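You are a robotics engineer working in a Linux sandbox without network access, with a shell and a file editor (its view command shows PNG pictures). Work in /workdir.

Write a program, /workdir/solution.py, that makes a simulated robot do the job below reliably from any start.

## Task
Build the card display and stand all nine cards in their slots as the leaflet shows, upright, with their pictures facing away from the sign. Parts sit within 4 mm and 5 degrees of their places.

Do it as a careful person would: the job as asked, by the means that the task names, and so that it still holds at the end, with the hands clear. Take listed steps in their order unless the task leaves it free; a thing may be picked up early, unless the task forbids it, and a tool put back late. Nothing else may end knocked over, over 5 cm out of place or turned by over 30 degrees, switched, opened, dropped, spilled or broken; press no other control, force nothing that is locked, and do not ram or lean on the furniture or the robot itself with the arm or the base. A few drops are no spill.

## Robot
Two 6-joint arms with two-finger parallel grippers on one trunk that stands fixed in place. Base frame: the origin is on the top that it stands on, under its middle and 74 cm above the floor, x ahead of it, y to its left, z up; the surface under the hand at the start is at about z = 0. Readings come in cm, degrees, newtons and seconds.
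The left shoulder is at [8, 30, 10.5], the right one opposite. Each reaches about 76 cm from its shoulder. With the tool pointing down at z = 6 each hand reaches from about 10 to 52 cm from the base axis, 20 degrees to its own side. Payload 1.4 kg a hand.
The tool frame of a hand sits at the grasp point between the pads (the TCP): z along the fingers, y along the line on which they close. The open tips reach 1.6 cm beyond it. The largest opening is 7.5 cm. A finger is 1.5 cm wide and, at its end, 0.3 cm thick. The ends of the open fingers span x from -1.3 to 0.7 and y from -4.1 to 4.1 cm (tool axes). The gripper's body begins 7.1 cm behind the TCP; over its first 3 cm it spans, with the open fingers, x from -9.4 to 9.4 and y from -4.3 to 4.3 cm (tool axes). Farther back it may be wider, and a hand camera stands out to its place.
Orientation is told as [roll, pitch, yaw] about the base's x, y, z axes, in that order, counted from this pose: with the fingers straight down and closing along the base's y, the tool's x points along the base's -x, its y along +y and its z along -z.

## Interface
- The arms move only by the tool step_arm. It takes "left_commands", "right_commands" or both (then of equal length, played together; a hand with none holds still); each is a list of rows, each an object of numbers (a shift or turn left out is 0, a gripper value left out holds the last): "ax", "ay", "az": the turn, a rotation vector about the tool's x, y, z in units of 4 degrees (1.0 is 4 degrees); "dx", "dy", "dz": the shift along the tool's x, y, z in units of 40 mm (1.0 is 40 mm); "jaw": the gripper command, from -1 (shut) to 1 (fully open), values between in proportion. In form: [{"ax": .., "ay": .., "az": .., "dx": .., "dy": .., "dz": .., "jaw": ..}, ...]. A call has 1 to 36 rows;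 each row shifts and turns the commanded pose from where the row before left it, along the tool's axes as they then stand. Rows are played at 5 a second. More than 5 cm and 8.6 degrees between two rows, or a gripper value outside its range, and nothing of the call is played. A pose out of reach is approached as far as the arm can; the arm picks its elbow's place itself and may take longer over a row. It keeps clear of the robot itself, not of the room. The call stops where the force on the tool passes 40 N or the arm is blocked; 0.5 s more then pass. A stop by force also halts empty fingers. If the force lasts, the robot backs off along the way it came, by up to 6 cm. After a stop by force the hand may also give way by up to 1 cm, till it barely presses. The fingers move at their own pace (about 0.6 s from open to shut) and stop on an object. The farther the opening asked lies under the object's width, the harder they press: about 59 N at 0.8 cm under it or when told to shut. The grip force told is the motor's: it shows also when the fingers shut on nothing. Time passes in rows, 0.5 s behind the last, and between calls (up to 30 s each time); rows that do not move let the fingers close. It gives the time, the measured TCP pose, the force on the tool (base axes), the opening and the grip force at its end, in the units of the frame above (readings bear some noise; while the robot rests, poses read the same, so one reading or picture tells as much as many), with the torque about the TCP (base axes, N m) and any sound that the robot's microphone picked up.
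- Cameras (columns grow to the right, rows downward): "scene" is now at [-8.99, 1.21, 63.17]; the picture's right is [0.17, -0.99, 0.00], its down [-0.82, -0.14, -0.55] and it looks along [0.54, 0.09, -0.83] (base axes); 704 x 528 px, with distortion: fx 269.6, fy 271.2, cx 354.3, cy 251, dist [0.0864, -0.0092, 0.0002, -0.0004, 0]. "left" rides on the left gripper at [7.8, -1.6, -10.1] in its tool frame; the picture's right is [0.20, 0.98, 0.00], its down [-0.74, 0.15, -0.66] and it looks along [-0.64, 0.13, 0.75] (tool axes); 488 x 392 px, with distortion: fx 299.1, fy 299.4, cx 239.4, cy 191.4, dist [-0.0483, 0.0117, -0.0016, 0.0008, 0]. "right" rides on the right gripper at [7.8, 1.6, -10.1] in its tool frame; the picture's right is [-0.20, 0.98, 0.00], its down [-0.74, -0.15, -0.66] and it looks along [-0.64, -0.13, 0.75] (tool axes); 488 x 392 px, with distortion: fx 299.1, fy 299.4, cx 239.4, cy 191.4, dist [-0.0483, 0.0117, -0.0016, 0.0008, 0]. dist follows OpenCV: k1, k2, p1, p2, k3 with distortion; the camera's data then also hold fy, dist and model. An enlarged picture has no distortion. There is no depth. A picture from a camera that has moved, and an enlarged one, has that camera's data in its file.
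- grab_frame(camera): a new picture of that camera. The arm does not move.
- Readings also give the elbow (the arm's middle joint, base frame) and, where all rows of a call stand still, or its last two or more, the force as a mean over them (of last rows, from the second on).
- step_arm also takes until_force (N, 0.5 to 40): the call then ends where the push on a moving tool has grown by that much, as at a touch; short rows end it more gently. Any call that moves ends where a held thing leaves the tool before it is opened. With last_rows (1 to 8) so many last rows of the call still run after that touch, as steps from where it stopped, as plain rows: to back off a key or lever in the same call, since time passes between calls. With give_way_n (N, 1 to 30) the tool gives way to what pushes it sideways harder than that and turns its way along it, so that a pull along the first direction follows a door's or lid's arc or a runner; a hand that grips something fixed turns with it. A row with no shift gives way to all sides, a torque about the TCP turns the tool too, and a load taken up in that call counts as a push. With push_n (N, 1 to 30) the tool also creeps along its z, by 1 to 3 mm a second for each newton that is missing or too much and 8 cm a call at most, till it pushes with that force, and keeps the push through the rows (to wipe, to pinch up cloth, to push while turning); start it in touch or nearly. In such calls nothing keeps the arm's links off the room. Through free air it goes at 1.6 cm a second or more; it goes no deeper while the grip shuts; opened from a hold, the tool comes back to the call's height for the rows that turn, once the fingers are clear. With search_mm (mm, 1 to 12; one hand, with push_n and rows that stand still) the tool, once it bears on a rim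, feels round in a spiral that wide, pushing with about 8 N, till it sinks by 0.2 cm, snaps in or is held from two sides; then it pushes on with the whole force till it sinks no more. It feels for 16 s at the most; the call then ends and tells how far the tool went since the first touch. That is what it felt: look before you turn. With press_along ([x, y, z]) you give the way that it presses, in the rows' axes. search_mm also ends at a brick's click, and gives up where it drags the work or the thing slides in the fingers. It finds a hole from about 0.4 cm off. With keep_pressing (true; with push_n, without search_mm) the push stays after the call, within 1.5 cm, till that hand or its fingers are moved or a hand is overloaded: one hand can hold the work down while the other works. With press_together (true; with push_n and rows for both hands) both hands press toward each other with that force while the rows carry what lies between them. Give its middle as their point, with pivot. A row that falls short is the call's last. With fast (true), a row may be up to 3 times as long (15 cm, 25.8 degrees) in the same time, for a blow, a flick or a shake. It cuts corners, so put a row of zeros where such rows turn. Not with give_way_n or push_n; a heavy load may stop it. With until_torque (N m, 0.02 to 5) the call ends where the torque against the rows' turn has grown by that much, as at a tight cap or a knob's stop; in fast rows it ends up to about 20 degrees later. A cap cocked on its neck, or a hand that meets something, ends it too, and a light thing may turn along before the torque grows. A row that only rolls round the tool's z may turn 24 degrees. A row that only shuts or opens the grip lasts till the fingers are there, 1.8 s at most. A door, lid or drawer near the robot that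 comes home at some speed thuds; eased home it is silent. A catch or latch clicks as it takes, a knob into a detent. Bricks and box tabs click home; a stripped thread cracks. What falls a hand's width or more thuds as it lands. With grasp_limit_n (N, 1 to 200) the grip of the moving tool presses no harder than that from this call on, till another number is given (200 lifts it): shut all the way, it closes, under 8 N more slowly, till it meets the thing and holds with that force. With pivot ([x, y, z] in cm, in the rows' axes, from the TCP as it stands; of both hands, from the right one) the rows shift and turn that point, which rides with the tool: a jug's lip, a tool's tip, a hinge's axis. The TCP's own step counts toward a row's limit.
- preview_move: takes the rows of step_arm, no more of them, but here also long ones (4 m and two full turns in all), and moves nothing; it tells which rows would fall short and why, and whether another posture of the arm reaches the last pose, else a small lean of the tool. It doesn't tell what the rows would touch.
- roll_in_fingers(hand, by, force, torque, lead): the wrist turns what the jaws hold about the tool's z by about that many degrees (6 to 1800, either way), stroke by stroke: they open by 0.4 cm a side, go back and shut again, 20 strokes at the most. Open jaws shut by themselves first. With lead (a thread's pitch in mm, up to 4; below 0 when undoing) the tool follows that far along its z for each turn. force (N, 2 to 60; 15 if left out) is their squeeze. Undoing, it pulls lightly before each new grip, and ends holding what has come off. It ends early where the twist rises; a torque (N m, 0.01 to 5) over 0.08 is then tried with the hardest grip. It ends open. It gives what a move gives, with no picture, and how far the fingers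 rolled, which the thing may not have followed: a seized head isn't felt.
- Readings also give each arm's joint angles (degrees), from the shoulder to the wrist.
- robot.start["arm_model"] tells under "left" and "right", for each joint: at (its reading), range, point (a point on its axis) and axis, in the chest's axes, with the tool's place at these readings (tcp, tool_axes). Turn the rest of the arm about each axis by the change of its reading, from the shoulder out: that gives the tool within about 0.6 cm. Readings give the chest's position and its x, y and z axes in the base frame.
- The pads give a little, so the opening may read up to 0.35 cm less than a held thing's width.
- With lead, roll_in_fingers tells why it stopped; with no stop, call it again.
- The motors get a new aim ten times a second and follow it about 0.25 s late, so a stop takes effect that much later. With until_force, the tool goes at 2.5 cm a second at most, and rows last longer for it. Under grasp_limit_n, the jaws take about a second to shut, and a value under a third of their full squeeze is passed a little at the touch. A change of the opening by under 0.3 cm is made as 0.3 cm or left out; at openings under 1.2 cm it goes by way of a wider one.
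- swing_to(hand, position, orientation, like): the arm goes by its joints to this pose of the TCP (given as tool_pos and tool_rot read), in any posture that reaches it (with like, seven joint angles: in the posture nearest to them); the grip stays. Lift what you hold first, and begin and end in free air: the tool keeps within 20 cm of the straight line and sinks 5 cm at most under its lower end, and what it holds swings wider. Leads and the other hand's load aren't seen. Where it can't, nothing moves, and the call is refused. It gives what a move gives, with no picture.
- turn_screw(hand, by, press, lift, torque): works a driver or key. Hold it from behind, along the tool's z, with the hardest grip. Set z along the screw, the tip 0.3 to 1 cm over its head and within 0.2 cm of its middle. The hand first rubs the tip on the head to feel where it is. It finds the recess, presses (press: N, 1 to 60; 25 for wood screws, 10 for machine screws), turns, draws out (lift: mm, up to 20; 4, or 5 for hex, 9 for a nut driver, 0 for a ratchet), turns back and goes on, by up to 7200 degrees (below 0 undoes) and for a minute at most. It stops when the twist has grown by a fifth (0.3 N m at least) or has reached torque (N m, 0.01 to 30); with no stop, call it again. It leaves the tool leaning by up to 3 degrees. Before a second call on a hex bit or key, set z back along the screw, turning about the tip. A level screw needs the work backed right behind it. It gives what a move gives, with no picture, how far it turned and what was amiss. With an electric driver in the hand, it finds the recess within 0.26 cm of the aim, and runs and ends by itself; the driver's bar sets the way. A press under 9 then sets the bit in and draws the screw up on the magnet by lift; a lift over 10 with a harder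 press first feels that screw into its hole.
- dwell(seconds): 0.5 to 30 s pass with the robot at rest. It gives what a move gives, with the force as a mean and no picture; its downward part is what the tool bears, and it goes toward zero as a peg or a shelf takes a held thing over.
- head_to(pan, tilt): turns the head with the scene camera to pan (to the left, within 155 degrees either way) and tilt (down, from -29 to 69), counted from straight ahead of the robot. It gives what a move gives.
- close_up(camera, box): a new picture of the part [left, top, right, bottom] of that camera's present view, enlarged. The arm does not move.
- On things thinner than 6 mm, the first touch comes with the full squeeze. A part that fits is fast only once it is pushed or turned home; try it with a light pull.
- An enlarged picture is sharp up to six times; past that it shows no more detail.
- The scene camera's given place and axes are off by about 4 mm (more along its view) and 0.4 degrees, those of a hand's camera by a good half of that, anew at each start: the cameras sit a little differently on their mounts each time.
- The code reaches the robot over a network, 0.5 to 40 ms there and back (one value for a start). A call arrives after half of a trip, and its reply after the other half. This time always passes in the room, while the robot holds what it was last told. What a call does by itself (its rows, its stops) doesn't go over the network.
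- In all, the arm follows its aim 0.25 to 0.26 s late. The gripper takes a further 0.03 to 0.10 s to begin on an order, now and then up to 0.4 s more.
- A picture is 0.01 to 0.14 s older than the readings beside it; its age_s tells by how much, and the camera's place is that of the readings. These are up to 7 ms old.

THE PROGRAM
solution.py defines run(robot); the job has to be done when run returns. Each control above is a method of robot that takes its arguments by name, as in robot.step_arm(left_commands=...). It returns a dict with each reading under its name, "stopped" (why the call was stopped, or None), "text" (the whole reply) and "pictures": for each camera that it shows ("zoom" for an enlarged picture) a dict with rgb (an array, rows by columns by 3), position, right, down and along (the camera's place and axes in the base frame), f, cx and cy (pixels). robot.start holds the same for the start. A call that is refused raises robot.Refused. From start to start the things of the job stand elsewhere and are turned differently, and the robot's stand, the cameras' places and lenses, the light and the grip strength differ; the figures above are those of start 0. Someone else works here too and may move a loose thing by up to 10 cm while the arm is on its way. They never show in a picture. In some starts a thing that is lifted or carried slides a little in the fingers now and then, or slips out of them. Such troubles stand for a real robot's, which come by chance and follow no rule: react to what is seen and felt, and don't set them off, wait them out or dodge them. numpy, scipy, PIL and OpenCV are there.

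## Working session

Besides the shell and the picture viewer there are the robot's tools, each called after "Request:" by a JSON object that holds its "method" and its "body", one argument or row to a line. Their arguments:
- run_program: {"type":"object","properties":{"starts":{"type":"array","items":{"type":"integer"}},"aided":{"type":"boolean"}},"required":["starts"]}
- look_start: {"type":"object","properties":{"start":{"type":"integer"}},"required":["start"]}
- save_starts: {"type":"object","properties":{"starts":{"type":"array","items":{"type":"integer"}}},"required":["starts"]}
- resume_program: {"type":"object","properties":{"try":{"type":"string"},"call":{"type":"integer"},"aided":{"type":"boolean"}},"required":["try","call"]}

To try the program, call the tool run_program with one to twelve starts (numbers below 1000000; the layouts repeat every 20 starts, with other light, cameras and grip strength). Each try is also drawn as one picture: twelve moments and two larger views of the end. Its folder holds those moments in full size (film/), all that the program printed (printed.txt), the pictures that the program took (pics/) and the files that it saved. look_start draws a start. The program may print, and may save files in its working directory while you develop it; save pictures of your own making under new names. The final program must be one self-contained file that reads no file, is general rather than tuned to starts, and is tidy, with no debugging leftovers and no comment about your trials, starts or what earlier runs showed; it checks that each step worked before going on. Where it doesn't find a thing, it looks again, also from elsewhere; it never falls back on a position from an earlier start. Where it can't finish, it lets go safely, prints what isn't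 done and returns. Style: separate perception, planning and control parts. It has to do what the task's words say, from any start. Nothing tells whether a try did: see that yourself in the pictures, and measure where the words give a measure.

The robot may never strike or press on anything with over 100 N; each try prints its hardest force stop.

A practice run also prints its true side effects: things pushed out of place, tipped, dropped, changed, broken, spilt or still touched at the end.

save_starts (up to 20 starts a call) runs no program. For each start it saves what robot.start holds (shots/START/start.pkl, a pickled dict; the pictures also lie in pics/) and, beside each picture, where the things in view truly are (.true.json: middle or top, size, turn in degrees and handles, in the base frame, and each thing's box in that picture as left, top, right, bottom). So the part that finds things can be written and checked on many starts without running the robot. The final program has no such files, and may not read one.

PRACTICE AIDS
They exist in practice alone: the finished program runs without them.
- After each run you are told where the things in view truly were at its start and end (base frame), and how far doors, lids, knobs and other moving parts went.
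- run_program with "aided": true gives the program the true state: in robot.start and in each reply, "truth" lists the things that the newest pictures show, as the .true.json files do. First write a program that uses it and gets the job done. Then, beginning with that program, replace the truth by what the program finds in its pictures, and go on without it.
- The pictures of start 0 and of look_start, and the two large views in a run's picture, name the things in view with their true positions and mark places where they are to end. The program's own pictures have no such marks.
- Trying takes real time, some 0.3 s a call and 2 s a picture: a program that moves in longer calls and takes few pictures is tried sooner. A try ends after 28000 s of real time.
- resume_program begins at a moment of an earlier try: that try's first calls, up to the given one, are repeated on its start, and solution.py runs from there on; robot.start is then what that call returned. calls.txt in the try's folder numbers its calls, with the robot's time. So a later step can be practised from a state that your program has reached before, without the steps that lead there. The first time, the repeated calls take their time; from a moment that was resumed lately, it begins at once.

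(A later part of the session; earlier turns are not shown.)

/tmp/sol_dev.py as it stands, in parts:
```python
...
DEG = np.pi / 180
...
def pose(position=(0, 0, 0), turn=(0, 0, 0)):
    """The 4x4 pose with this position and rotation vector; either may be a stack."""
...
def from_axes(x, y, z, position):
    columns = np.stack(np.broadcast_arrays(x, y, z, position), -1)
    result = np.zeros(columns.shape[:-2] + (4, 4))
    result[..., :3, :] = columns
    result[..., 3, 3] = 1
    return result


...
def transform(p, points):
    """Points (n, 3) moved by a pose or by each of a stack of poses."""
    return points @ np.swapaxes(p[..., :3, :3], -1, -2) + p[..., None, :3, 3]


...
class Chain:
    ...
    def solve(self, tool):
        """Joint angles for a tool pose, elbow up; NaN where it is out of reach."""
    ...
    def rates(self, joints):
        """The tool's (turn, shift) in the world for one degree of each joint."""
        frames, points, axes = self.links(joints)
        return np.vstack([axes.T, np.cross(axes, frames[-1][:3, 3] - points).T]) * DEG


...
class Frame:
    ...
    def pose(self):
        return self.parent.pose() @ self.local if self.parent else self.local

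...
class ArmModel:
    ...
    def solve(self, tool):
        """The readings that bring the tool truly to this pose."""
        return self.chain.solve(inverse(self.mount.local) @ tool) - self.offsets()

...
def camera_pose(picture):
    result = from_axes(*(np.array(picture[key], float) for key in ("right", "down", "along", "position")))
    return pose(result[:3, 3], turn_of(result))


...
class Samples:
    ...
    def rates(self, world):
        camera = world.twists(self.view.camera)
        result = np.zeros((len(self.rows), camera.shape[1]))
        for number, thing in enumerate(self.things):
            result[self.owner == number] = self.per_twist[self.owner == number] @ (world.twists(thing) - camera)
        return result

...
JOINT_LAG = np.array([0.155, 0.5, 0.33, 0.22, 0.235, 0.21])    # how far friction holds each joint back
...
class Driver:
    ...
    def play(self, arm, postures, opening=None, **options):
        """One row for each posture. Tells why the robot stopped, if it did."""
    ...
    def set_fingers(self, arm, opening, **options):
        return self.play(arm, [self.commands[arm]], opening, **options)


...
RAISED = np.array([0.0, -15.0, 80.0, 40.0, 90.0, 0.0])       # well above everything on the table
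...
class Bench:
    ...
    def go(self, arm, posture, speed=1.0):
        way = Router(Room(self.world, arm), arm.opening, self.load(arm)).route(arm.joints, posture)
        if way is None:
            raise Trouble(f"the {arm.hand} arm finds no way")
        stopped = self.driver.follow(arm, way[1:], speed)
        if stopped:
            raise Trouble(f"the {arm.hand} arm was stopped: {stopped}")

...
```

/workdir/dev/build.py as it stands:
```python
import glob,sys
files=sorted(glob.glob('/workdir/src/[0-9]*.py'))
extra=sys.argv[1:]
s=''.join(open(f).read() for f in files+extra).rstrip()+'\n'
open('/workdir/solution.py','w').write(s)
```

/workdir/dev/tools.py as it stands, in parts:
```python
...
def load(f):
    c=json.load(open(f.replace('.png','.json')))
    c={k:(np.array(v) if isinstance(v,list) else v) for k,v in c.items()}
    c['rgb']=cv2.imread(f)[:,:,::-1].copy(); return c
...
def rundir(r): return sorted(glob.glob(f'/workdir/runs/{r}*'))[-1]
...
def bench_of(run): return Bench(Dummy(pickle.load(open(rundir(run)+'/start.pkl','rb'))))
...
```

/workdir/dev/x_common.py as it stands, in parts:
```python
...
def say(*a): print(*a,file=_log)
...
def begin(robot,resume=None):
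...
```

```bash
cd /workdir/runs/016_start1; cat log.txt; cat printed.txt | tail; ls; grep -n -i "stop" calls.txt | head
```

```text
2.2 [ 26.01 -13.94   2.43] [-1.1, -0.7, 0.3] None
1.6 [ 26.01 -13.93   1.78] [0.9, -0.3, 1.3] None
1.0 [ 26.08 -13.84   1.42] [1.4, 0.8, 7.0] None
0.4 [ 26.07 -13.83   1.38] [0.2, 1.4, 10.8] None
-0.2 [ 26.08 -13.82   1.35] [0.6, 0.2, 14.9] None
-0.8 [ 26.07 -13.83   1.32] [0.7, 0.7, 18.6] None
-1.4 [ 26.07 -13.84   1.27] [0.4, 0.3, 23.8] None
-2 [ 26.05 -13.88   1.19] [-0.6, 0.3, 27.7] None
-1.4 [ 26.05 -13.84   1.26] [0.6, 1.5, 22.8] None
-0.8 [ 26.07 -13.86   1.3 ] [0.8, 0.4, 18.1] None
-0.2 [ 26.08 -13.84   1.34] [0.1, -0.5, 13.2] None
0.4 [ 26.09 -13.85   1.38] [0.2, -0.3, 8.8] None
1 [ 26.06 -13.86   1.43] [0.0, -0.6, 2.7] None
1.6 [ 25.93 -14.04   1.53] [-0.7, -1.3, -0.7] None
2.2 [ 25.84 -14.08   1.88] [0.3, -0.5, -1.5] None
3 [ 25.78 -14.11   2.61] [0.7, -0.3, -2.2] None
2.2 [ 26.16 -13.92   2.5 ] [-0.6, -0.1, 2.1] None
1.6 [ 26.17 -13.89   1.93] [-0.1, 0.2, 1.4] None
1.0 [ 26.13 -13.89   1.54] [-3.1, -2.2, 10.6] None
0.4 [ 26.12 -13.91   1.52] [-3.9, -3.5, 15.1] None
-0.2 [ 26.02 -13.96   1.27] [-7.8, -7.0, 22.5] None
-0.8 [ 25.96 -13.97   1.2 ] [-9.2, -10.0, 28.9] None
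-1.4 [ 25.63 -14.1    1.54] [-2.3, -1.3, 3.9] stopped in row 1 (right hand): the force on the tool passed its limit at 43 N (the readings are from after the stop); the commanded pose is now the measured one
-2 [ 25.54 -14.22   1.57] [-0.9, -0.9, 1.9] stopped in row 1 (right hand): the force on the tool passed its limit at 44 N (the readings are from after the stop); the commanded pose is now the measured one
-1.4 [ 25.03 -14.59   1.53] [-1.2, -2.2, 4.8] stopped in row 1 (right hand): the force on the tool passed its limit at 54 N (the readings are from after the stop); the commanded pose is now the measured one
-0.8 [ 24.42 -14.98   1.54] [-2.0, -2.3, 3.9] stopped in row 1 (right hand): the force on the tool passed its limit at 54 N (the readings are from after the stop); the commanded pose is now the measured one
-0.2 [ 23.89 -15.4    1.56] [-2.4, -2.2, 4.4] stopped in row 1 (right hand): the force on the tool passed its limit at 43 N (the readings are from after the stop); the commanded pose is now the measured one
0.4 [ 23.29 -15.91   1.56] [-3.6, -2.0, 4.1] stopped in row 1 (right hand): the force on the tool passed its limit at 43 N (the readings are from after the stop); the commanded pose is now the measured one
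1 [ 23.38 -15.99   1.31] [-12.2, -10.4, 29.8] None
1.6 [ 23.39 -15.98   1.33] [-11.2, -8.9, 20.4] None
2.2 [ 23.46 -15.9    1.53] [-9.8, -7.4, 16.3] None
3 [ 25.89 -14.04   2.49] [-1.3, -0.9, 0.1] None
  [203] look right base 130/0.86 white tray 139/0.64
clock: 286.4
left_tool_pos: [43.01, 29.84, 41.37]
left_tool_rot: [1.1, -74.9, -1.4]
left_contact_force: [-0.1, -0.4, 0.1]
left_mean force: [0.12, -0.07, 0.11]
left_torque: [0.0, -0.02, 0.0]
left_width: 7.49
left_grasp_force: 0.1
left_joint angles: [0.3, -14.7, 0.0, 79.6, 40.1, 90.1, -0.3]
left_elbow: [1.3, 29.98, 35.98]
right_tool_pos: [31.65, -6.02, 5.26]
right_tool_rot: [-1.5, -4.9, 91.3]
right_contact_force: [0.5, 0.1, 3.7]
right_mean force: [0.33, 0.12, 2.57]
right_torque: [0.0, 0.47, 0.01]
right_width: 2.3
right_grasp_force: 54.4
right_joint angles: [47.0, 21.4, 0.0, 94.9, 59.1, 87.7, -44.1]
right_elbow: [13.9, -21.49, 35.1]
right joints allow a turn about the tool's z of: [170.0, -70.0]
chest position: [-0.0, 0.01, 10.49]
chest axes: [[1.0, 0.0, 0.0], [0.0, 1.0, 0.0], [0.0, 0.0, 1.0]]
stops so far: 6, the hardest at 54 N
[ 46.78  26.06  88.34  60.97  87.95 -29.71] None [ 0.14 -0.66  0.95 -0.01 -0.07 -3.26] [-1.8, -3.2, -0.4] [0.01, 0.29, 0.43] 2.34
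[ 46.02  31.06  80.87  63.4   88.27 -15.8 ] None [-0.04 -0.13  0.4   2.07  0.44 -0.2 ] [0.7, -1.0, 1.7] [-0.06, 0.3, -0.05] 2.3
[45.14 36.09 72.97 66.3  88.57 -2.01] None [ 0.24 -0.05  0.39  2.79  0.02 -1.81] [-5.0, -6.9, -2.4] [0.23, 0.12, 0.21] 2.26
[44.35 40.73 65.37 69.36 88.86 11.85] None [ 0.2   0.   -0.08  2.22 -0.5  -2.71] [-1.9, -3.8, -1.6] [0.2, 0.24, 0.4] 2.26
[43.62 44.39 59.18 72.07 89.1  25.78] stopped in row 6 (right hand): the held thing left the tool; the commanded pose is now the measured one [-0.23 -0.79 -0.63 -0.42  0.3  -1.51] [0.6, 0.5, -0.3] [0.03, 0.01, -0.03] 0.0
[42.77 46.36 55.8  73.7  89.3  39.58] None [ 0.25 -0.43  0.23  0.01 -0.01 -0.22] [-2.7, -1.7, -1.0] [0.04, -0.03, 0.01] 0.0
expect [37.99 -8.91  0.17] 45.27420395488173
calls.txt
film
film.png
log.txt
looks
pics
printed.txt
servo.pkl
solution.py
start.pkl
```

View /workdir/runs/016_start1/film.png

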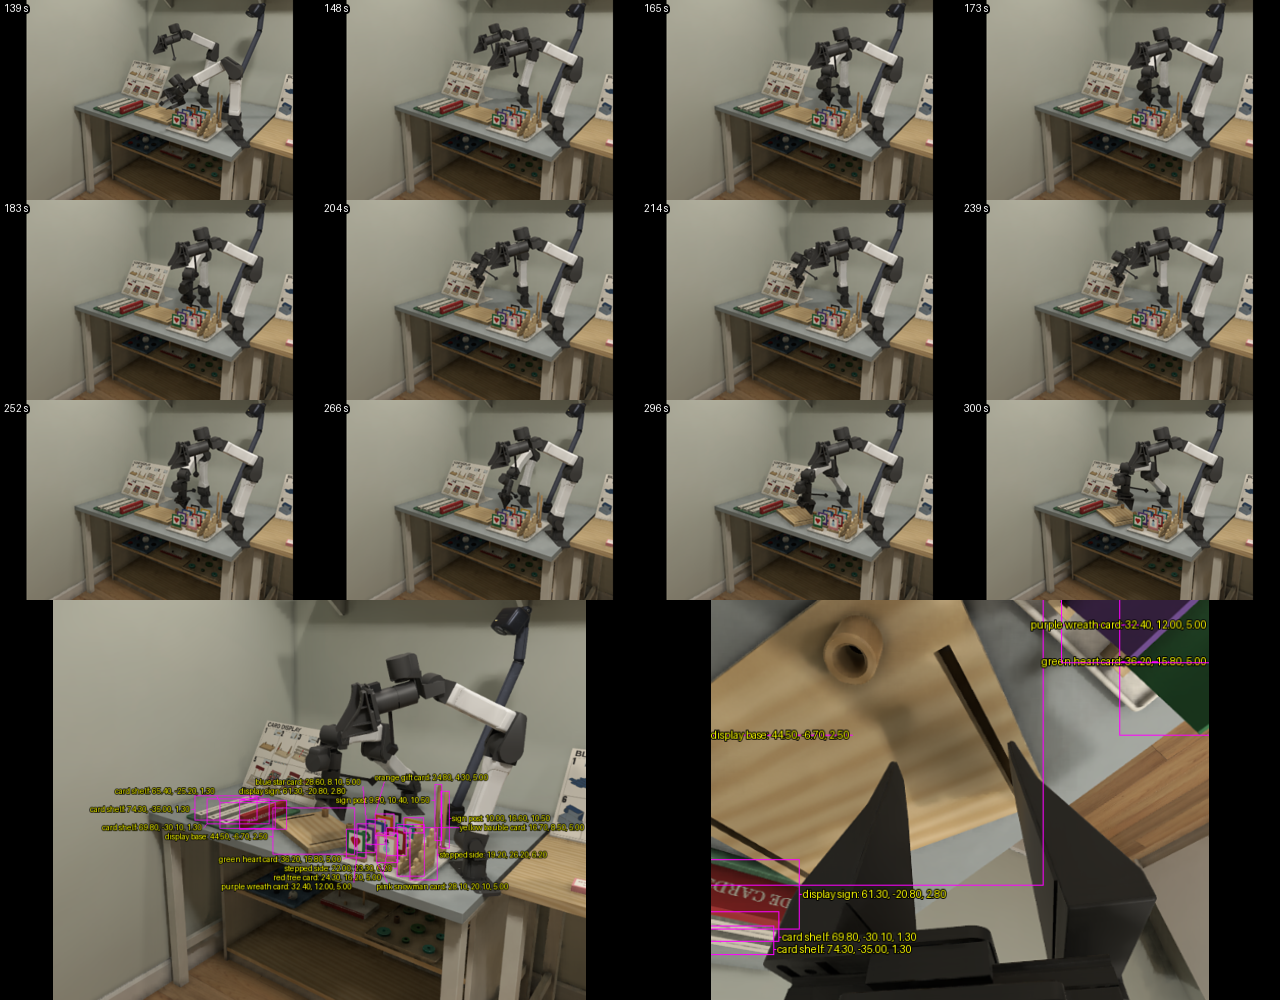

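```bash
cd /workdir/dev; cat > t9.py <<'E'
from tools import *
Lg=pickle.load(open(rundir('016')+'/servo.pkl','rb')); b=bench_of('016'); ch=b.right.chain
prev=None
for tag,c,q,w,t,wd,st in Lg:
    J=ch.rates(q)/DEG; J[3:]/=100; tau=J.T@w
    if tag in('ramp0','ramp1','dither','arrive') or (tag=='press' and not st): print('%-6s'%tag,'err',c-q,'dq',q-prev if prev is not None else '', 'tau',tau)
    prev=q
E
python3 t9.py | head -125 | cut -c1-150
```

```text
arrive err [0.29 0.14 0.1  0.59 0.06 0.03] dq [47.33 16.46 35.99 17.68 -2.38 -1.08] tau [-0.15 -0.16 -0.14  0.03  0.13 -0.05]
ramp0  err [ 0.13  0.11 -0.12  0.45  0.03 -0.13] dq [0.26 0.13 0.32 0.24 0.13 0.26] tau [-0.27  0.04  0.32  0.26  0.18 -0.12]
ramp0  err [0.16 0.18 0.03 0.52 0.13 0.  ] dq [ 0.07  0.03 -0.05  0.03 -0.   -0.03] tau [ 0.12 -0.18 -0.35 -0.16 -0.09  0.01]
ramp0  err [0.25 0.22 0.01 0.41 0.32 0.1 ] dq [ 0.01  0.07  0.12  0.21 -0.09  0.01] tau [ 0.1   0.16  0.56  0.31 -0.07  0.01]
ramp0  err [ 0.3   0.37 -0.02  0.59  0.42  0.15] dq [ 0.05 -0.06  0.13 -0.07  0.    0.05] tau [-0.22 -0.17 -0.23 -0.07  0.17 -0.03]
ramp0  err [0.2  0.34 0.07 0.54 0.2  0.04] dq [0.21 0.14 0.01 0.14 0.32 0.21] tau [-0.01 -0.12  0.06  0.16  0.   -0.  ]
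ramp0  err [0.22 0.41 0.1  0.65 0.3  0.16] dq [ 0.08  0.03  0.07 -0.01  0.   -0.02] tau [-0.08 -0.08 -0.26 -0.12  0.07 -0.05]
ramp0  err [0.19 0.25 0.03 0.38 0.19 0.13] dq [0.13 0.26 0.17 0.37 0.21 0.13] tau [ 0.17 -0.   -0.01 -0.01 -0.11 -0.01]
ramp0  err [ 0.23  0.34 -0.06  0.48  0.39  0.18] dq [ 0.06  0.01  0.18  0.   -0.1   0.06] tau [-0.23 -0.1  -0.07  0.05  0.11 -0.03]
ramp0  err [ 0.15  0.11 -0.18  0.32  0.28  0.1 ] dq [-0.02  0.13  0.02  0.06  0.   -0.02] tau [ 0.06  0.42  0.93  0.4  -0.04 -0.01]
ramp0  err [ 0.1   0.03 -0.28  0.3   0.19  0.05] dq [-0.05 -0.02  0.01 -0.08 -0.   -0.05] tau [-0.05 -0.15  0.13  0.27  0.09 -0.05]
ramp0  err [ 0.1  -0.09 -0.3   0.04  0.09  0.05] dq [-0.1   0.02 -0.08  0.16 -0.   -0.1 ] tau [ 0.06  0.22  0.68  0.39 -0.03 -0.  ]
ramp0  err [-0.11 -0.11 -0.33  0.2  -0.11 -0.17] dq [ 0.11 -0.08 -0.07 -0.25  0.1   0.11] tau [-0.04  0.18  0.12 -0.08 -0.   -0.02]
ramp0  err [ 0.07 -0.28 -0.37  0.01 -0.01 -0.19] dq [-0.28  0.07 -0.06  0.09 -0.2  -0.08] tau [-0.26 -0.04 -0.25 -0.19  0.17 -0.04]
ramp0  err [-0.17 -0.32 -0.38  0.16 -0.21 -0.33] dq [ 0.14 -0.06 -0.09 -0.25  0.1   0.04] tau [ 0.08 -0.11 -0.73 -0.52 -0.02  0.01]
ramp0  err [-0.1  -0.39 -0.49  0.03 -0.2  -0.35] dq [-0.18 -0.03  0.01  0.02 -0.1  -0.08] tau [-0.04  0.13  0.32  0.19  0.07  0.01]
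ramp0  err [-0.29 -0.54 -0.55  0.04 -0.41 -0.55] dq [ 0.1   0.05 -0.04 -0.11  0.1   0.1 ] tau [ 0.05  0.03 -0.03 -0.02 -0.03  0.01]
ramp1  err [ 0.01 -0.13 -0.39  0.17 -0.1  -0.25] dq [-0.1  -0.21  0.04  0.07 -0.11 -0.1 ] tau [ 0.05  0.15  0.29  0.08  0.02 -0.01]
ramp1  err [ 0.02 -0.01 -0.15  0.31 -0.   -0.14] dq [ 0.19  0.08 -0.04  0.06  0.11  0.09] tau [ 0.04  0.01  0.1   0.05  0.01 -0.02]
ramp1  err [ 0.16 -0.11 -0.06  0.23  0.19  0.1 ] dq [ 0.06  0.31  0.11  0.28  0.01 -0.04] tau [-0.33  0.31  0.85  0.44  0.25 -0.06]
ramp1  err [0.26 0.06 0.08 0.41 0.38 0.21] dq [0.09 0.03 0.06 0.01 0.   0.09] tau [-0.19 -0.3  -0.21  0.08  0.14 -0.02]
ramp1  err [0.11 0.25 0.15 0.56 0.28 0.15] dq [0.36 0.01 0.13 0.05 0.31 0.26] tau [-0.28 -0.14 -0.36 -0.15  0.18 -0.07]
ramp1  err [0.16 0.12 0.27 0.28 0.47 0.3 ] dq [0.15 0.33 0.09 0.48 0.01 0.05] tau [-0.3  -0.24 -0.12  0.14  0.23 -0.08]
ramp1  err [0.13 0.18 0.1  0.49 0.17 0.27] dq [ 0.23  0.14  0.36 -0.01  0.5   0.23] tau [-0.02 -0.38 -0.71 -0.28 -0.03 -0.03]
ramp1  err [0.22 0.28 0.28 0.51 0.27 0.37] dq [0.11 0.09 0.03 0.18 0.1  0.11] tau [-0.25 -0.12 -0.73 -0.56  0.15 -0.07]
ramp1  err [-0.01 -0.13  0.04  0.35  0.07  0.23] dq [ 0.03  0.21  0.03 -0.04  0.   -0.07] tau [ 0.13  0.08 -0.08 -0.13 -0.08 -0.02]
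ramp1  err [-0.03 -0.33 -0.13  0.13 -0.03  0.11] dq [-0.18  0.   -0.02  0.02 -0.1  -0.08] tau [-0.01  0.27  0.58  0.25  0.04 -0.03]
ramp1  err [-0.06 -0.45 -0.16  0.28 -0.23 -0.01] dq [-0.17 -0.07 -0.17 -0.35 -0.   -0.07] tau [-0.08 -0.06 -0.39 -0.25  0.1  -0.03]
ramp1  err [-0.11 -0.72 -0.19 -0.02 -0.13 -0.17] dq [-0.14  0.07 -0.17  0.1  -0.3  -0.04] tau [ 0.36  0.28  0.63  0.24 -0.25  0.11]
ramp1  err [-0.22 -0.78 -0.35 -0.   -0.23 -0.37] dq [-0.09 -0.14 -0.04 -0.22 -0.1   0.01] tau [ 0.03  0.3   0.24 -0.06 -0.02  0.04]
ramp1  err [-0.26 -0.81 -0.28 -0.24 -0.33 -0.42] dq [-0.15 -0.17 -0.27  0.04 -0.1  -0.15] tau [ 0.06  0.1  -0.14 -0.22 -0.03  0.04]
ramp1  err [-0.24 -0.7  -0.31 -0.02 -0.32 -0.6 ] dq [-0.22 -0.31 -0.17 -0.42 -0.21 -0.02] tau [ 0.07  0.03 -0.5  -0.46 -0.02  0.05]
ramp1  err [-0.41 -0.86 -0.35 -0.14 -0.4  -0.26] dq [-0.04 -0.04 -0.16 -0.08 -0.12 -0.54] tau [ 0.27  0.26  0.33  0.01 -0.16  0.07]
dither err [ 0.06 -0.3  -0.13  0.18  0.05 -0.03] dq [ 0.08 -0.04  0.12 -1.2   0.4   0.28] tau [-0.08  0.03 -0.42 -0.4   0.05  0.01]
dither err [-0.2  -0.27 -0.15  0.13 -0.08 -0.09] dq [-0.36 -0.2   0.04  1.16 -0.48  0.14] tau [ 0.08  0.14  0.06 -0.07 -0.09  0.04]
dither err [-0.27 -0.14 -0.35  0.29 -0.05 -0.42] dq [-0.07 -0.66 -0.39  0.06 -0.03 -0.26] tau [ 0.21  0.07 -0.3  -0.33 -0.1   0.02]
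dither err [-0.07 -0.26 -0.02 -0.02  0.    0.03] dq [-0.23  0.06  0.02 -0.3   0.83  0.47] tau [ 0.02  0.01 -0.18 -0.19 -0.01  0.01]
dither err [-0.23 -0.23 -0.07  0.2  -0.2  -0.14] dq [-1.19 -1.18 -0.08 -0.33 -0.55 -0.39] tau [-0.04 -0.2  -0.35 -0.09  0.06 -0.01]
dither err [ 0.06 -0.11 -0.16  0.11 -0.15 -0.21] dq [ 3.08  0.43 -0.05  1.82  0.25  0.38] tau [ 0.05 -0.18 -0.66 -0.43  0.02 -0.02]
arrive err [-0.15 -0.02 -0.97 -0.14 -0.08 -0.07] dq [-41.32  -0.13 -18.61 -10.6   -1.3   -2.39] tau [ 0.11  0.83  0.86  0.29 -0.02  0.01]
ramp0  err [-0.19  0.07 -0.85  0.17 -0.09 -0.01] dq [ 0.14  0.02 -0.01 -0.21  0.11  0.04] tau [ 0.28  0.29  1.06  0.74 -0.18  0.03]
ramp0  err [-0.11  0.19 -0.75  0.25 -0.05 -0.01] dq [ 0.02 -0.02  0.    0.02  0.06  0.1 ] tau [ 0.01  0.2   0.06 -0.07 -0.03  0.02]
ramp0  err [-0.13  0.35 -0.69  0.33  0.04  0.08] dq [ 0.12 -0.06  0.04  0.02  0.01  0.02] tau [ 0.06  0.11 -0.01 -0.07 -0.02 -0.01]
ramp0  err [-0.01  0.34 -0.45 -0.    0.17 -0.05] dq [-0.02  0.11 -0.14  0.43 -0.03  0.23] tau [-0.16  0.38  1.22  0.84  0.08 -0.03]
ramp0  err [ 0.07  0.44 -0.35  0.09  0.35  0.03] dq [ 0.02 -0.    0.    0.   -0.09  0.02] tau [-0.21 -0.03 -0.16 -0.12  0.08 -0.06]
ramp0  err [ 0.18  0.48 -0.29  0.2   0.36  0.15] dq [-0.02  0.06  0.04 -0.    0.1  -0.02] tau [-0.2  -0.17  0.1   0.22  0.06 -0.04]
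ramp0  err [ 0.03  0.55 -0.18  0.33  0.28  0.12] dq [ 0.25  0.03 -0.01 -0.03  0.18  0.13] tau [-0.01 -0.27 -0.02  0.2   0.   -0.01]
ramp0  err [-0.03  0.3  -0.05  0.06  0.11 -0.16] dq [ 0.17  0.35 -0.03  0.37  0.27  0.38] tau [-0.21  0.04 -0.2  -0.22  0.06  0.01]
ramp0  err [ 0.01  0.22 -0.16  0.05  0.13 -0.23] dq [-0.14 -0.01  0.   -0.08 -0.12 -0.03] tau [-0.18 -0.46 -0.71 -0.35  0.08  0.03]
ramp0  err [-0.05  0.08 -0.24 -0.03  0.05 -0.3 ] dq [-0.04  0.04 -0.01 -0.02 -0.02 -0.04] tau [ 0.1   0.19  0.5   0.32 -0.02  0.01]
ramp0  err [-0.19 -0.04 -0.26 -0.09 -0.16 -0.43] dq [ 0.04  0.02 -0.08 -0.05  0.12  0.03] tau [-0.03  0.19  0.43  0.3  -0.01  0.03]
ramp0  err [-0.13 -0.11 -0.24 -0.15 -0.11 -0.14] dq [-0.16 -0.03 -0.13 -0.03 -0.15 -0.39] tau [ 0.15  0.05 -0.15 -0.17 -0.07  0.05]
ramp0  err [-0.5  -0.18 -0.18 -0.23 -0.34 -0.31] dq [ 0.27 -0.03 -0.15 -0.03  0.13  0.07] tau [-0.01 -0.12 -0.35 -0.22 -0.   -0.04]
ramp0  err [-0.32 -0.35 -0.16 -0.09 -0.19 -0.35] dq [-0.28  0.07 -0.12 -0.24 -0.26 -0.06] tau [-0.02  0.6   0.89  0.41  0.02 -0.02]
ramp0  err [-0.31 -0.44 -0.19 -0.17 -0.23 -0.36] dq [-0.1  -0.01 -0.07 -0.02 -0.06 -0.08] tau [ 0.17  0.46  0.65  0.29 -0.1   0.06]
ramp0  err [-0.19 -0.49 -0.24  0.11 -0.19 -0.46] dq [-0.22 -0.06 -0.06 -0.38 -0.13 -0.01] tau [0.03 0.28 0.4  0.16 0.01 0.03]
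ramp1  err [-0.18 -0.31 -0.    0.2  -0.15 -0.33] dq [ 0.19  0.02 -0.04  0.11  0.15  0.07] tau [ 0.09 -0.11 -0.18 -0.08 -0.03  0.02]
ramp1  err [-0.09 -0.1   0.07  0.23 -0.07 -0.13] dq [ 0.11 -0.01  0.13  0.18  0.12  0.  ] tau [-0.21  0.13  0.21  0.09  0.08 -0.02]
ramp1  err [ 0.03  0.16  0.04  0.5  -0.01  0.01] dq [ 0.07 -0.06  0.23 -0.08  0.14  0.06] tau [-0.3  -0.49 -0.74 -0.36  0.09 -0.03]
ramp1  err [ 0.18  0.38 -0.07  0.59  0.15  0.18] dq [ 0.05 -0.02  0.31  0.11  0.04  0.03] tau [-0.01  0.1  -0.11 -0.15 -0.01 -0.06]
ramp1  err [ 0.21  0.21  0.14  0.46  0.28 -0.01] dq [ 0.17  0.37 -0.01  0.33  0.07  0.38] tau [-0.08  0.18  0.75  0.54  0.01 -0.04]
ramp1  err [ 0.17  0.43 -0.33  0.61  0.43  0.17] dq [ 0.24 -0.02  0.67  0.05  0.05  0.02] tau [ 0.02 -0.07 -0.31 -0.22 -0.02 -0.03]
ramp1  err [ 0.09  0.6  -0.18  0.61  0.38 -0.04] dq [0.28 0.03 0.05 0.21 0.25 0.41] tau [-0.05 -0.21 -0.18 -0.05  0.04 -0.04]
ramp1  err [ 0.09  0.4  -0.21  0.24  0.25  0.18] dq [ 0.2   0.4   0.22  0.57  0.33 -0.02] tau [-0.26 -0.1   0.39  0.41  0.1  -0.01]
ramp1  err [-0.1   0.24 -0.43  0.02  0.05 -0.01] dq [-0.01 -0.05  0.02  0.02 -0.01 -0.01] tau [-0.48  0.33  0.81  0.54  0.23 -0.08]
ramp1  err [-0.25 -0.02 -0.43 -0.32 -0.17 -0.25] dq [-0.05  0.06 -0.2   0.14  0.02  0.04] tau [-0.15  0.6   0.84  0.37  0.07  0.01]
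ramp1  err [-0.25 -0.21 -0.39 -0.27 -0.21 -0.38] dq [-0.19 -0.01 -0.24 -0.24 -0.16 -0.07] tau [ 0.32  0.34  0.37  0.12 -0.12  0.04]
ramp1  err [-0.32 -0.24 -0.64  0.11 -0.23 -0.13] dq [-0.13 -0.16  0.05 -0.58 -0.19 -0.45] tau [ 0.18 -0.01 -0.41 -0.33 -0.06  0.07]
ramp1  err [-0.25 -0.48 -0.48 -0.13 -0.38 -0.28] dq [-0.27  0.03 -0.37  0.04 -0.05 -0.05] tau [ 0.06  0.34  0.24  0.04 -0.05  0.05]
ramp1  err [-0.49 -0.67 -0.42 -0.29 -0.69 -0.51] dq [ 0.03 -0.01 -0.25 -0.04  0.11  0.04] tau [ 0.19  0.19  0.29  0.17 -0.11  0.06]
ramp1  err [-0.21 -0.65 -0.58 -0.27 -0.17 -0.23] dq [-0.48 -0.22 -0.04 -0.21 -0.72 -0.48] tau [ 0.05  0.16  0.49  0.39 -0.06  0.06]
ramp1  err [-0.37 -0.58 -0.71 -0.23 -0.32 -0.41] dq [-0.04 -0.28 -0.07 -0.25 -0.05 -0.02] tau [ 0.02  0.77  0.51 -0.01 -0.01  0.01]
dither err [-0.26 -0.37  0.02 -0.07 -0.25 -0.15] dq [-0.53 -1.5  -0.12 -0.21 -1.16 -0.8 ] tau [ 0.1   0.15  0.04 -0.05 -0.04  0.  ]
dither err [ 0.02 -0.11 -0.05  0.08 -0.13 -0.13] dq [ 0.02  0.23 -0.12 -0.16  0.77  0.1 ] tau [-0.49 -0.06 -0.12 -0.05  0.22 -0.03]
dither err [-0.13 -0.2  -0.23  0.21 -0.17 -0.18] dq [ 0.62  1.37  0.47 -0.77  0.52  0.06] tau [-0.31 -0.2  -0.67 -0.48  0.13 -0.06]
dither err [-0.24 -0.14 -0.13  0.09 -0.24 -0.08] dq [ 0.32 -1.44  0.32  0.69 -1.32  0.03] tau [ 0.05  0.26  0.47  0.24 -0.   -0.08]
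dither err [-0.26 -0.09 -0.16 -0.04 -0.18 -0.09] dq [-0.56  0.89 -1.31 -0.64  0.95 -0.09] tau [-0.16  0.05 -0.12 -0.12  0.06 -0.  ]
dither err [-0.16  0.07 -0.58  0.08 -0.08 -0.04] dq [ 0.02  0.18 -0.05  0.83  0.62  0.07] tau [ 0.03  0.67  0.93  0.43 -0.02 -0.04]
press  err [ 0.08  0.59  0.03 -0.1   0.1  -0.48] dq [ 0.13  0.28  1.24 -1.53  0.    0.03] tau [ 0.02  0.05  0.39  0.34 -0.05  0.05]
press  err [ 0.04  0.46  0.02 -0.06  0.09 -0.42] dq [ 0.05  0.7   0.89 -1.49  0.01 -0.05] tau [-0.2  -0.3  -0.4  -0.05  0.14 -0.04]
press  err [ 0.01  0.58  0.53 -0.59  0.1  -0.45] dq [ 0.03  0.48  0.33 -0.92 -0.01  0.04] tau [-0.06 -1.66 -1.91 -0.14  0.04 -0.03]
press  err [-0.02  1.18  1.29 -1.94  0.1  -0.47] dq [ 0.03  0.04  0.06 -0.1   0.    0.03] tau [ 0.21 -2.37 -2.4   0.18 -0.13  0.06]
press  err [-0.03  1.8   2.06 -3.34  0.11 -0.38] dq [ 0.01  0.06  0.01 -0.07 -0.01 -0.09] tau [-0.09 -3.23 -3.03  0.43  0.07  0.03]
press  err [-0.03  2.49  2.76 -4.73  0.11 -0.39] dq [ 0.01  0.01  0.06 -0.07  0.    0.01] tau [-0.01 -4.07 -3.88  0.45  0.02  0.04]
press  err [-0.07  3.21  3.39 -6.07  0.   -0.43] dq [ 0.04  0.03  0.1  -0.13  0.1   0.04] tau [-0.02 -5.13 -4.69  0.77  0.05  0.03]
press  err [-0.02  4.    3.88 -7.34  0.   -0.48] dq [-0.05 -0.01  0.21 -0.2   0.    0.05] tau [ 0.13 -5.93 -5.2   1.05 -0.09  0.08]
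press  err [-0.1   3.23  3.34 -6.04  0.   -0.46] dq [ 0.07 -0.01 -0.16  0.18 -0.   -0.03] tau [ 0.17 -4.94 -4.78  0.56 -0.09  0.05]
press  err [-0.05  2.52  2.66 -4.64  0.01 -0.4 ] dq [-0.06 -0.03 -0.05  0.07 -0.   -0.06] tau [-0.05 -3.88 -3.68  0.53  0.03  0.  ]
press  err [-0.06  1.91  1.93 -3.2   0.02 -0.42] dq [ 0.01 -0.1  -0.03  0.03 -0.01  0.01] tau [-0.11 -2.74 -2.37  0.61  0.08 -0.  ]
press  err [-0.04  1.27  1.2  -1.84  0.02 -0.39] dq [-0.03 -0.04 -0.06  0.1  -0.   -0.03] tau [-0.04 -1.86 -1.64  0.36  0.03 -0.05]
press  err [-0.08  0.65  0.48 -0.6   0.01 -0.43] dq [ 0.03 -0.02 -0.09  0.21  0.01  0.03] tau [-0.14 -0.56 -0.39  0.18  0.03  0.02]
press  err [ 0.05  0.11 -0.3   0.21  0.06 -0.3 ] dq [-0.14 -0.07 -0.06  0.64 -0.05 -0.14] tau [-0.12  0.27  0.62  0.31  0.06 -0.01]
press  err [-0.06 -0.49 -0.36  0.28 -0.02 -0.4 ] dq [ 0.11  0.03 -0.81  1.37  0.08  0.1 ] tau [-0.09  0.34  0.33 -0.03  0.06 -0.07]
press  err [-0.08 -0.69 -0.38  0.19  0.05 -0.32] dq [ 0.01 -0.51 -1.19  2.01 -0.07 -0.09] tau [-0.16  0.4   0.27 -0.21  0.09 -0.05]
press  err [-0.04 -0.24  0.89 -0.7  -0.21 -0.05] dq [-0.04 -0.    1.45 -1.94 -0.1   0.02] tau [ 0.05 -0.38 -0.48 -0.02 -0.05  0.05]
press  err [-0.16 -0.22  0.95 -0.77 -0.32 -0.07] dq [ 0.13  0.65  1.03 -1.7   0.11  0.03] tau [ 0.05 -0.29 -0.45 -0.12 -0.03  0.  ]
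press  err [-0.11  0.33  1.1  -1.29 -0.16 -0.05] dq [-0.04  0.2   0.92 -1.3  -0.15 -0.02] tau [ 0.13 -1.92 -2.11 -0.01 -0.17  0.03]
press  err [-0.11  1.19  2.08 -3.11 -0.22 -0.13] dq [ 0.   -0.04  0.07 -0.04  0.06  0.09] tau [-0.02 -2.72 -3.04 -0.03 -0.06  0.04]
press  err [-0.12  1.89  2.68 -4.63 -0.15 -0.12] dq [ 0.02  0.19  0.43 -0.41 -0.06 -0.01] tau [-0.03 -3.9  -3.71  0.47 -0.08  0.06]
press  err [-0.28  3.11  3.28 -6.22 -0.31 -0.28] dq [ 0.17 -0.25  0.4  -0.38  0.16  0.17] tau [-0.3  -4.89 -4.68  0.67  0.02  0.03]
press  err [  0.1    1.73   1.98 -11.43   0.29  -0.41] dq [-0.12  0.63  0.21 -0.55  0.2  -0.31] tau [ 0.03 -3.96 -3.42  2.23 -0.2   0.21]
press  err [ 0.07  0.99  0.95 -9.66  0.27 -0.44] dq [ 0.03 -0.   -0.05  0.05  0.01  0.02] tau [ 0.17 -2.38 -1.22  2.36 -0.28  0.21]
press  err [ 0.    0.77 -0.02 -7.96  0.26 -0.44] dq [ 0.06 -0.46 -0.13  0.08  0.01 -0.  ] tau [ 0.2  -1.82 -0.73  2.1  -0.22  0.17]
press  err [ 0.07 -0.31 -1.02  1.22  0.18 -0.21] dq [-0.07  0.28 -0.5  -6.88  0.07 -0.24] tau [ 0.02  0.14  0.5   0.39 -0.06  0.08]
```

```bash
cd /workdir/runs/016_start1; sed -n 60,64p calls.txt | cut -c1-400; ls pics | tail -4; cat pics/$(ls pics | grep json | tail -1); python3 - <<'E'
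import pickle
s=pickle.load(open('start.pkl','rb')); print({k:(v if k not in('pictures','text') else '..') for k,v in s.items()})
print({k:v for k,v in s['pictures']['right'].items() if k!='rgb'})
E
ls ../00*/*.pkl ../01*/*.pkl
```

```text
60 155.1 s step_arm
61 155.8 s step_arm
62 156.5 s step_arm
63 157.3 s step_arm
64 158.0 s step_arm
235_right.json
235_right.png
{"position": [30.13, -14.84, 18.24], "right": [-0.9815, 0.1897, -0.0281], "down": [0.1124, 0.6878, 0.7171], "along": [0.1553, 0.7007, -0.6963], "f": 299.1, "cx": 239.4, "cy": 191.4, "fy": 299.4, "dist": [-0.0483, 0.0117, -0.0016, 0.0008, 0], "model": "radial", "age_s": 0.027}{'stopped': None, 'text': '..', 'clock': 0.0, 'left_tool_pos': [39.62, 29.57, 11.5], 'left_tool_rot': [-0.4, 1.0, -0.1], 'left_contact_force': [0.2, -0.5, -0.4], 'left_torque': [-0.01, 0.0, 0.02], 'left_width': 7.49, 'left_grasp_force': 0.1, 'left_joint angles': [0.5, 25.2, 0.0, 76.2, 79.6, 89.6, 0.4], 'left_elbow': [19.22, 29.92, 34.4], 'right_tool_pos': [39.84, -29.63, 12.04], 'right_tool_rot': [0.3, 1.4, -0.1], 'right_contact_force': [-0.5, 0.7, -0.9], 'right_torque': [-0.02, 0.01, 0.02], 'right_width': 7.49, 'right_grasp_force': 0.1, 'right_joint angles': [0.4, 26.2, 0.0, 73.5, 81.7, 89.7, 0.5], 'right_elbow': [19.72, -29.92, 34.18], 'chest position': [-0.0, 0.01, 10.49], 'chest axes': [[1.0, 0.0, 0.0], [0.0, 1.0, 0.0], [0.0, 0.0, 1.0]], 'pictures': '..', 'arm_model': {'left': {'at': [0.49, 25.2, 0.0, 76.19, 79.64, 89.62, 0.42], 'range': [[-148.0, 173.0], [-88.0, 118.0], [0.0, 0.0], [2.0, 175.0], [-88.0, 88.0], [2.0, 178.0], [-118.0, 118.0]], 'point': [[6.0, 30.0, -4.09], [8.0, 29.98, 0.0], [8.0, 29.98, 0.0], [19.24, 29.89, 23.89], [44.44, 29.67, 24.93], [48.26, 29.64, 17.47], [44.25, 29.65, 14.01]], 'axis': [[0.0, 0.0, -1.0], [0.0085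, 1.0, 0.0], [0.0, 0.0, 0.0], [0.0085, 1.0, 0.0], [0.0085, 1.0, 0.0], [0.9998, -0.0085, -0.018], [0.018, 0.0065, 0.9998]], 'slides': [False, False, False, False, False, False, False], 'tcp': [39.61, 29.57, 0.99], 'tool_axes': [[-0.9998, 0.0011, 0.018], [0.0009, 1.0, -0.0065], [-0.018, -0.0065, -0.9998]]}, 'right': {'at': [0.42, 26.23, 0.0, 73.51, 81.66, 89.68, 0.5], 'range': [[-148.0, 173.0], [-88.0, 118.0], [0.0, 0.0], [2.0, 175.0], [-88.0, 88.0], [2.0, 178.0], [-118.0, 118.0]], 'point': [[6.0, -30.0, -4.09], [8.0, -29.98, 0.0], [8.0, -29.98, 0.0], [19.67, -29.9, 23.68], [44.83, -29.71, 25.45], [48.6, -29.69, 17.96], [44.56, -29.7, 14.52]], 'axis': [[0.0, 0.0, 1.0], [-0.0073, 1.0, 0.0], [0.0, 0.0, 0.0], [-0.0073, 1.0, 0.0], [-0.0073, 1.0, 0.0], [-0.9997, -0.0073, 0.0245], [-0.0245, 0.0054, -0.9997]], 'slides': [False, False, False, False, False, False, False], 'tcp': [39.84, -29.62, 1.54], 'tool_axes': [[-0.9997, 0.0014, 0.0245], [0.0015, 1.0, 0.0053], [-0.0245, 0.0054, -0.9997]]}}}
{'position': array([ 32.35, -28.09,  22.28]), 'right': array([2.036e-01, 9.790e-01, 7.000e-04]), 'down': array([ 0.7536, -0.1572,  0.6383]), 'along': array([ 0.625 , -0.1294, -0.7699]), 'f': 299.1, 'cx': 239.4, 'cy': 191.4, 'fy': 299.4, 'dist': array([-0.0483,  0.0117, -0.0016,  0.0008,  0.    ]), 'model': 'radial', 'age_s': 0.023}
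../008_start6/log.pkl
../009_start9/log.pkl
../010_start23/log.pkl
../012_start0/log.pkl
../012_start13/log.pkl
../012_start2/log.pkl
../012_start27/log.pkl
../013_start1/start.pkl
../014_start1/cp_cal.pkl
../014_start1/cp_end.pkl
../014_start1/start.pkl
../015_start1/start.pkl
../016_start1/servo.pkl
../016_start1/start.pkl
```

```bash
cd /workdir/dev; cat > x_servo2.py <<'E'

def run(robot):
    b=begin(robot,('014_start1','cal'))
    R,L,d=b.right,b.left,b.driver
    b.go(L,RAISED)
    LOG=[]
    def rec(tag,pic=False):
        r={k:v for k,v in d.reply.items() if k not in('text','pictures')}
        p=camera_pose(d.robot.grab_frame(camera='right')['pictures']['right']) if pic else None
        LOG.append((tag,d.commands[R].copy(),r,p))
    def tool_at(p,yaw,lean=0): return pose(p,yaw*DEG*Z)@pose(turn=-lean*DEG*Y)@from_axes(-X,Y,-Z,(0,0,0))
    rnd=np.random.default_rng(1)
    d.set_fingers(R,0.); rec('shut')
    for p,yaw,lean in (((44,-24,16),10,30),):
        q=R.solve(tool_at(p,yaw,lean)); b.go(R,q); rec('arrive',True)
        for k in range(2):
            for s in (1,1,1,1,1,1,1,1,1,1,-1,-1,-1,-1,-1,-1,-1,-1,-1,-1,-1,-1,-1,-1):
                d.play(R,[d.commands[R]+s*(.1,.25)[k]*np.array([1,1,1,1,1,1])]); rec('ramp%d'%k,k==0 and s>0)
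        for k in range(4): d.play(R,[d.commands[R]]); rec('still')
        for k in range(8):
            t=q+rnd.normal(0,.7,6)
            d.play(R,[t+s*JOINT_LAG for s in (2,2,-1.7,-1.7,1.4,1.4,-1.1,-1.1,.8,.8,-.5,-.5,0)]); rec('dither')
    pickle.dump(LOG,open('servo.pkl','wb'))
    at=lambda *p:transform(b.base.pose(),np.array([p],float))[0]
    b.go(R,R.solve(tool_at(at(0,-11.5,8),35,20)))
    d.play(R,[R.solve(tool_at(at(0,-11.5,z),35,20)) for z in (6,4,3,2.3,2.3)])
    for y0 in (-11,-8,-5):
        say(d.play(R,[R.solve(tool_at(at(0,y,2.3),35,20)) for y in np.arange(y0,y0+3,.5)]),d.reply['right_contact_force'])
    d.play(R,[R.solve(tool_at(at(0,-3.5,z),35,20)) for z in (3,4,6,8)])
E
python3 build.py x_common.py x_servo2.py
```

```text
(no output)
```

Request:
{"method": "resume_program", "body": {
  "try": "014_start1",
  "call": 53
}}

```text
start 1: the program crashed; ended at 214 s after 74 calls; force stops 0; side effects: none; picture: runs/017_start1/film.png
truly, at the start (base frame, cm): display base middle [43.4, -8.4, 2.5], turned 133.0 degrees; stepped side middle [22.6, 22.3, 6.2], turned 135.0 degrees; sign post middle [10.3, 9.4, 10.5], turned 135.0 degrees; stepped side middle [19.7, 25.1, 6.2], turned 135.0 degrees; sign post middle [10.5, 15.6, 10.5], turned 135.0 degrees; display sign middle [61.3, -20.8, 2.8], turned -138.0 degrees; card shelf middle [74.3, -35.0, 1.3], turned -138.0 degrees; red tree card middle [24.7, 15.1, 5.0], turned 135.0 degrees; blue star card middle [29.1, 7.0, 5.0], turned 135.0 degrees; yellow bauble card middle [17.1, 7.5, 5.0], turned 135.0 degrees; card shelf middle [69.8, -30.1, 1.3], turned -138.0 degrees; green heart card middle [36.7, 14.6, 5.0], turned 135.0 degrees; pink snowman card middle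 [28.6, 18.9, 5.0], turned 135.0 degrees; purple wreath card middle [32.9, 10.8, 5.0], turned 135.0 degrees; card shelf middle [65.4, -25.2, 1.3], turned -138.0 degrees; orange gift card middle [25.2, 3.2, 5.0], turned 135.0 degrees
truly, at the end (base frame, cm): display base middle [43.4, -8.4, 2.5], turned 133.0 degrees; stepped side middle [22.6, 22.3, 6.2], turned 135.0 degrees; sign post middle [10.3, 9.4, 10.5], turned 135.0 degrees; stepped side middle [19.7, 25.1, 6.2], turned 135.0 degrees; sign post middle [10.5, 15.6, 10.5], turned 135.0 degrees; display sign middle [61.3, -20.8, 2.8], turned -138.0 degrees; card shelf middle [74.3, -35.0, 1.3], turned -138.0 degrees; red tree card middle [24.7, 15.1, 5.0], turned 135.0 degrees; blue star card middle [29.1, 7.0, 5.0], turned 135.0 degrees; yellow bauble card middle [17.1, 7.5, 5.0], turned 135.0 degrees; card shelf middle [69.8, -30.1, 1.3], turned -138.0 degrees; green heart card middle [36.7, 14.6, 5.0], turned 135.0 degrees; pink snowman card middle [28.6, 18.9, 5.0], turned 135.0 degrees; purple wreath card middle [32.9, 10.8, 5.0], turned 135.0 degrees; card shelf middle [65.4, -25.2, 1.3], turned -138.0 degrees; orange gift card middle [25.2, 3.2, 5.0], turned 135.0 degrees
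Traceback (most recent call last):
  File "solution.py", line 1483, in run
    b.go(R,R.solve(tool_at(at(0,-11.5,8),35,20)))
    ~~~~^^^^^^^^^^^^^^^^^^^^^^^^^^^^^^^^^^^^^^^^^
  File "solution.py", line 1343, in go
    way = Router(Room(self.world, arm), arm.opening, self.load(arm)).route(arm.joints, posture)
  File "solution.py", line 1100, in route
    if self.free(start, goal):
       ~~~~~~~~~^^^^^^^^^^^^^
  File "solution.py", line 1091, in free
    postures = joint_line(a, b, 1.2)
  File "solution.py", line 1079, in joint_line
    return line(a, b, 2 + int(np.linalg.norm((b - a) * LEVERS) / step))
                          ~~~^^^^^^^^^^^^^^^^^^^^^^^^^^^^^^^^^^^^^^^^^
ValueError: cannot convert float NaN to integer
```

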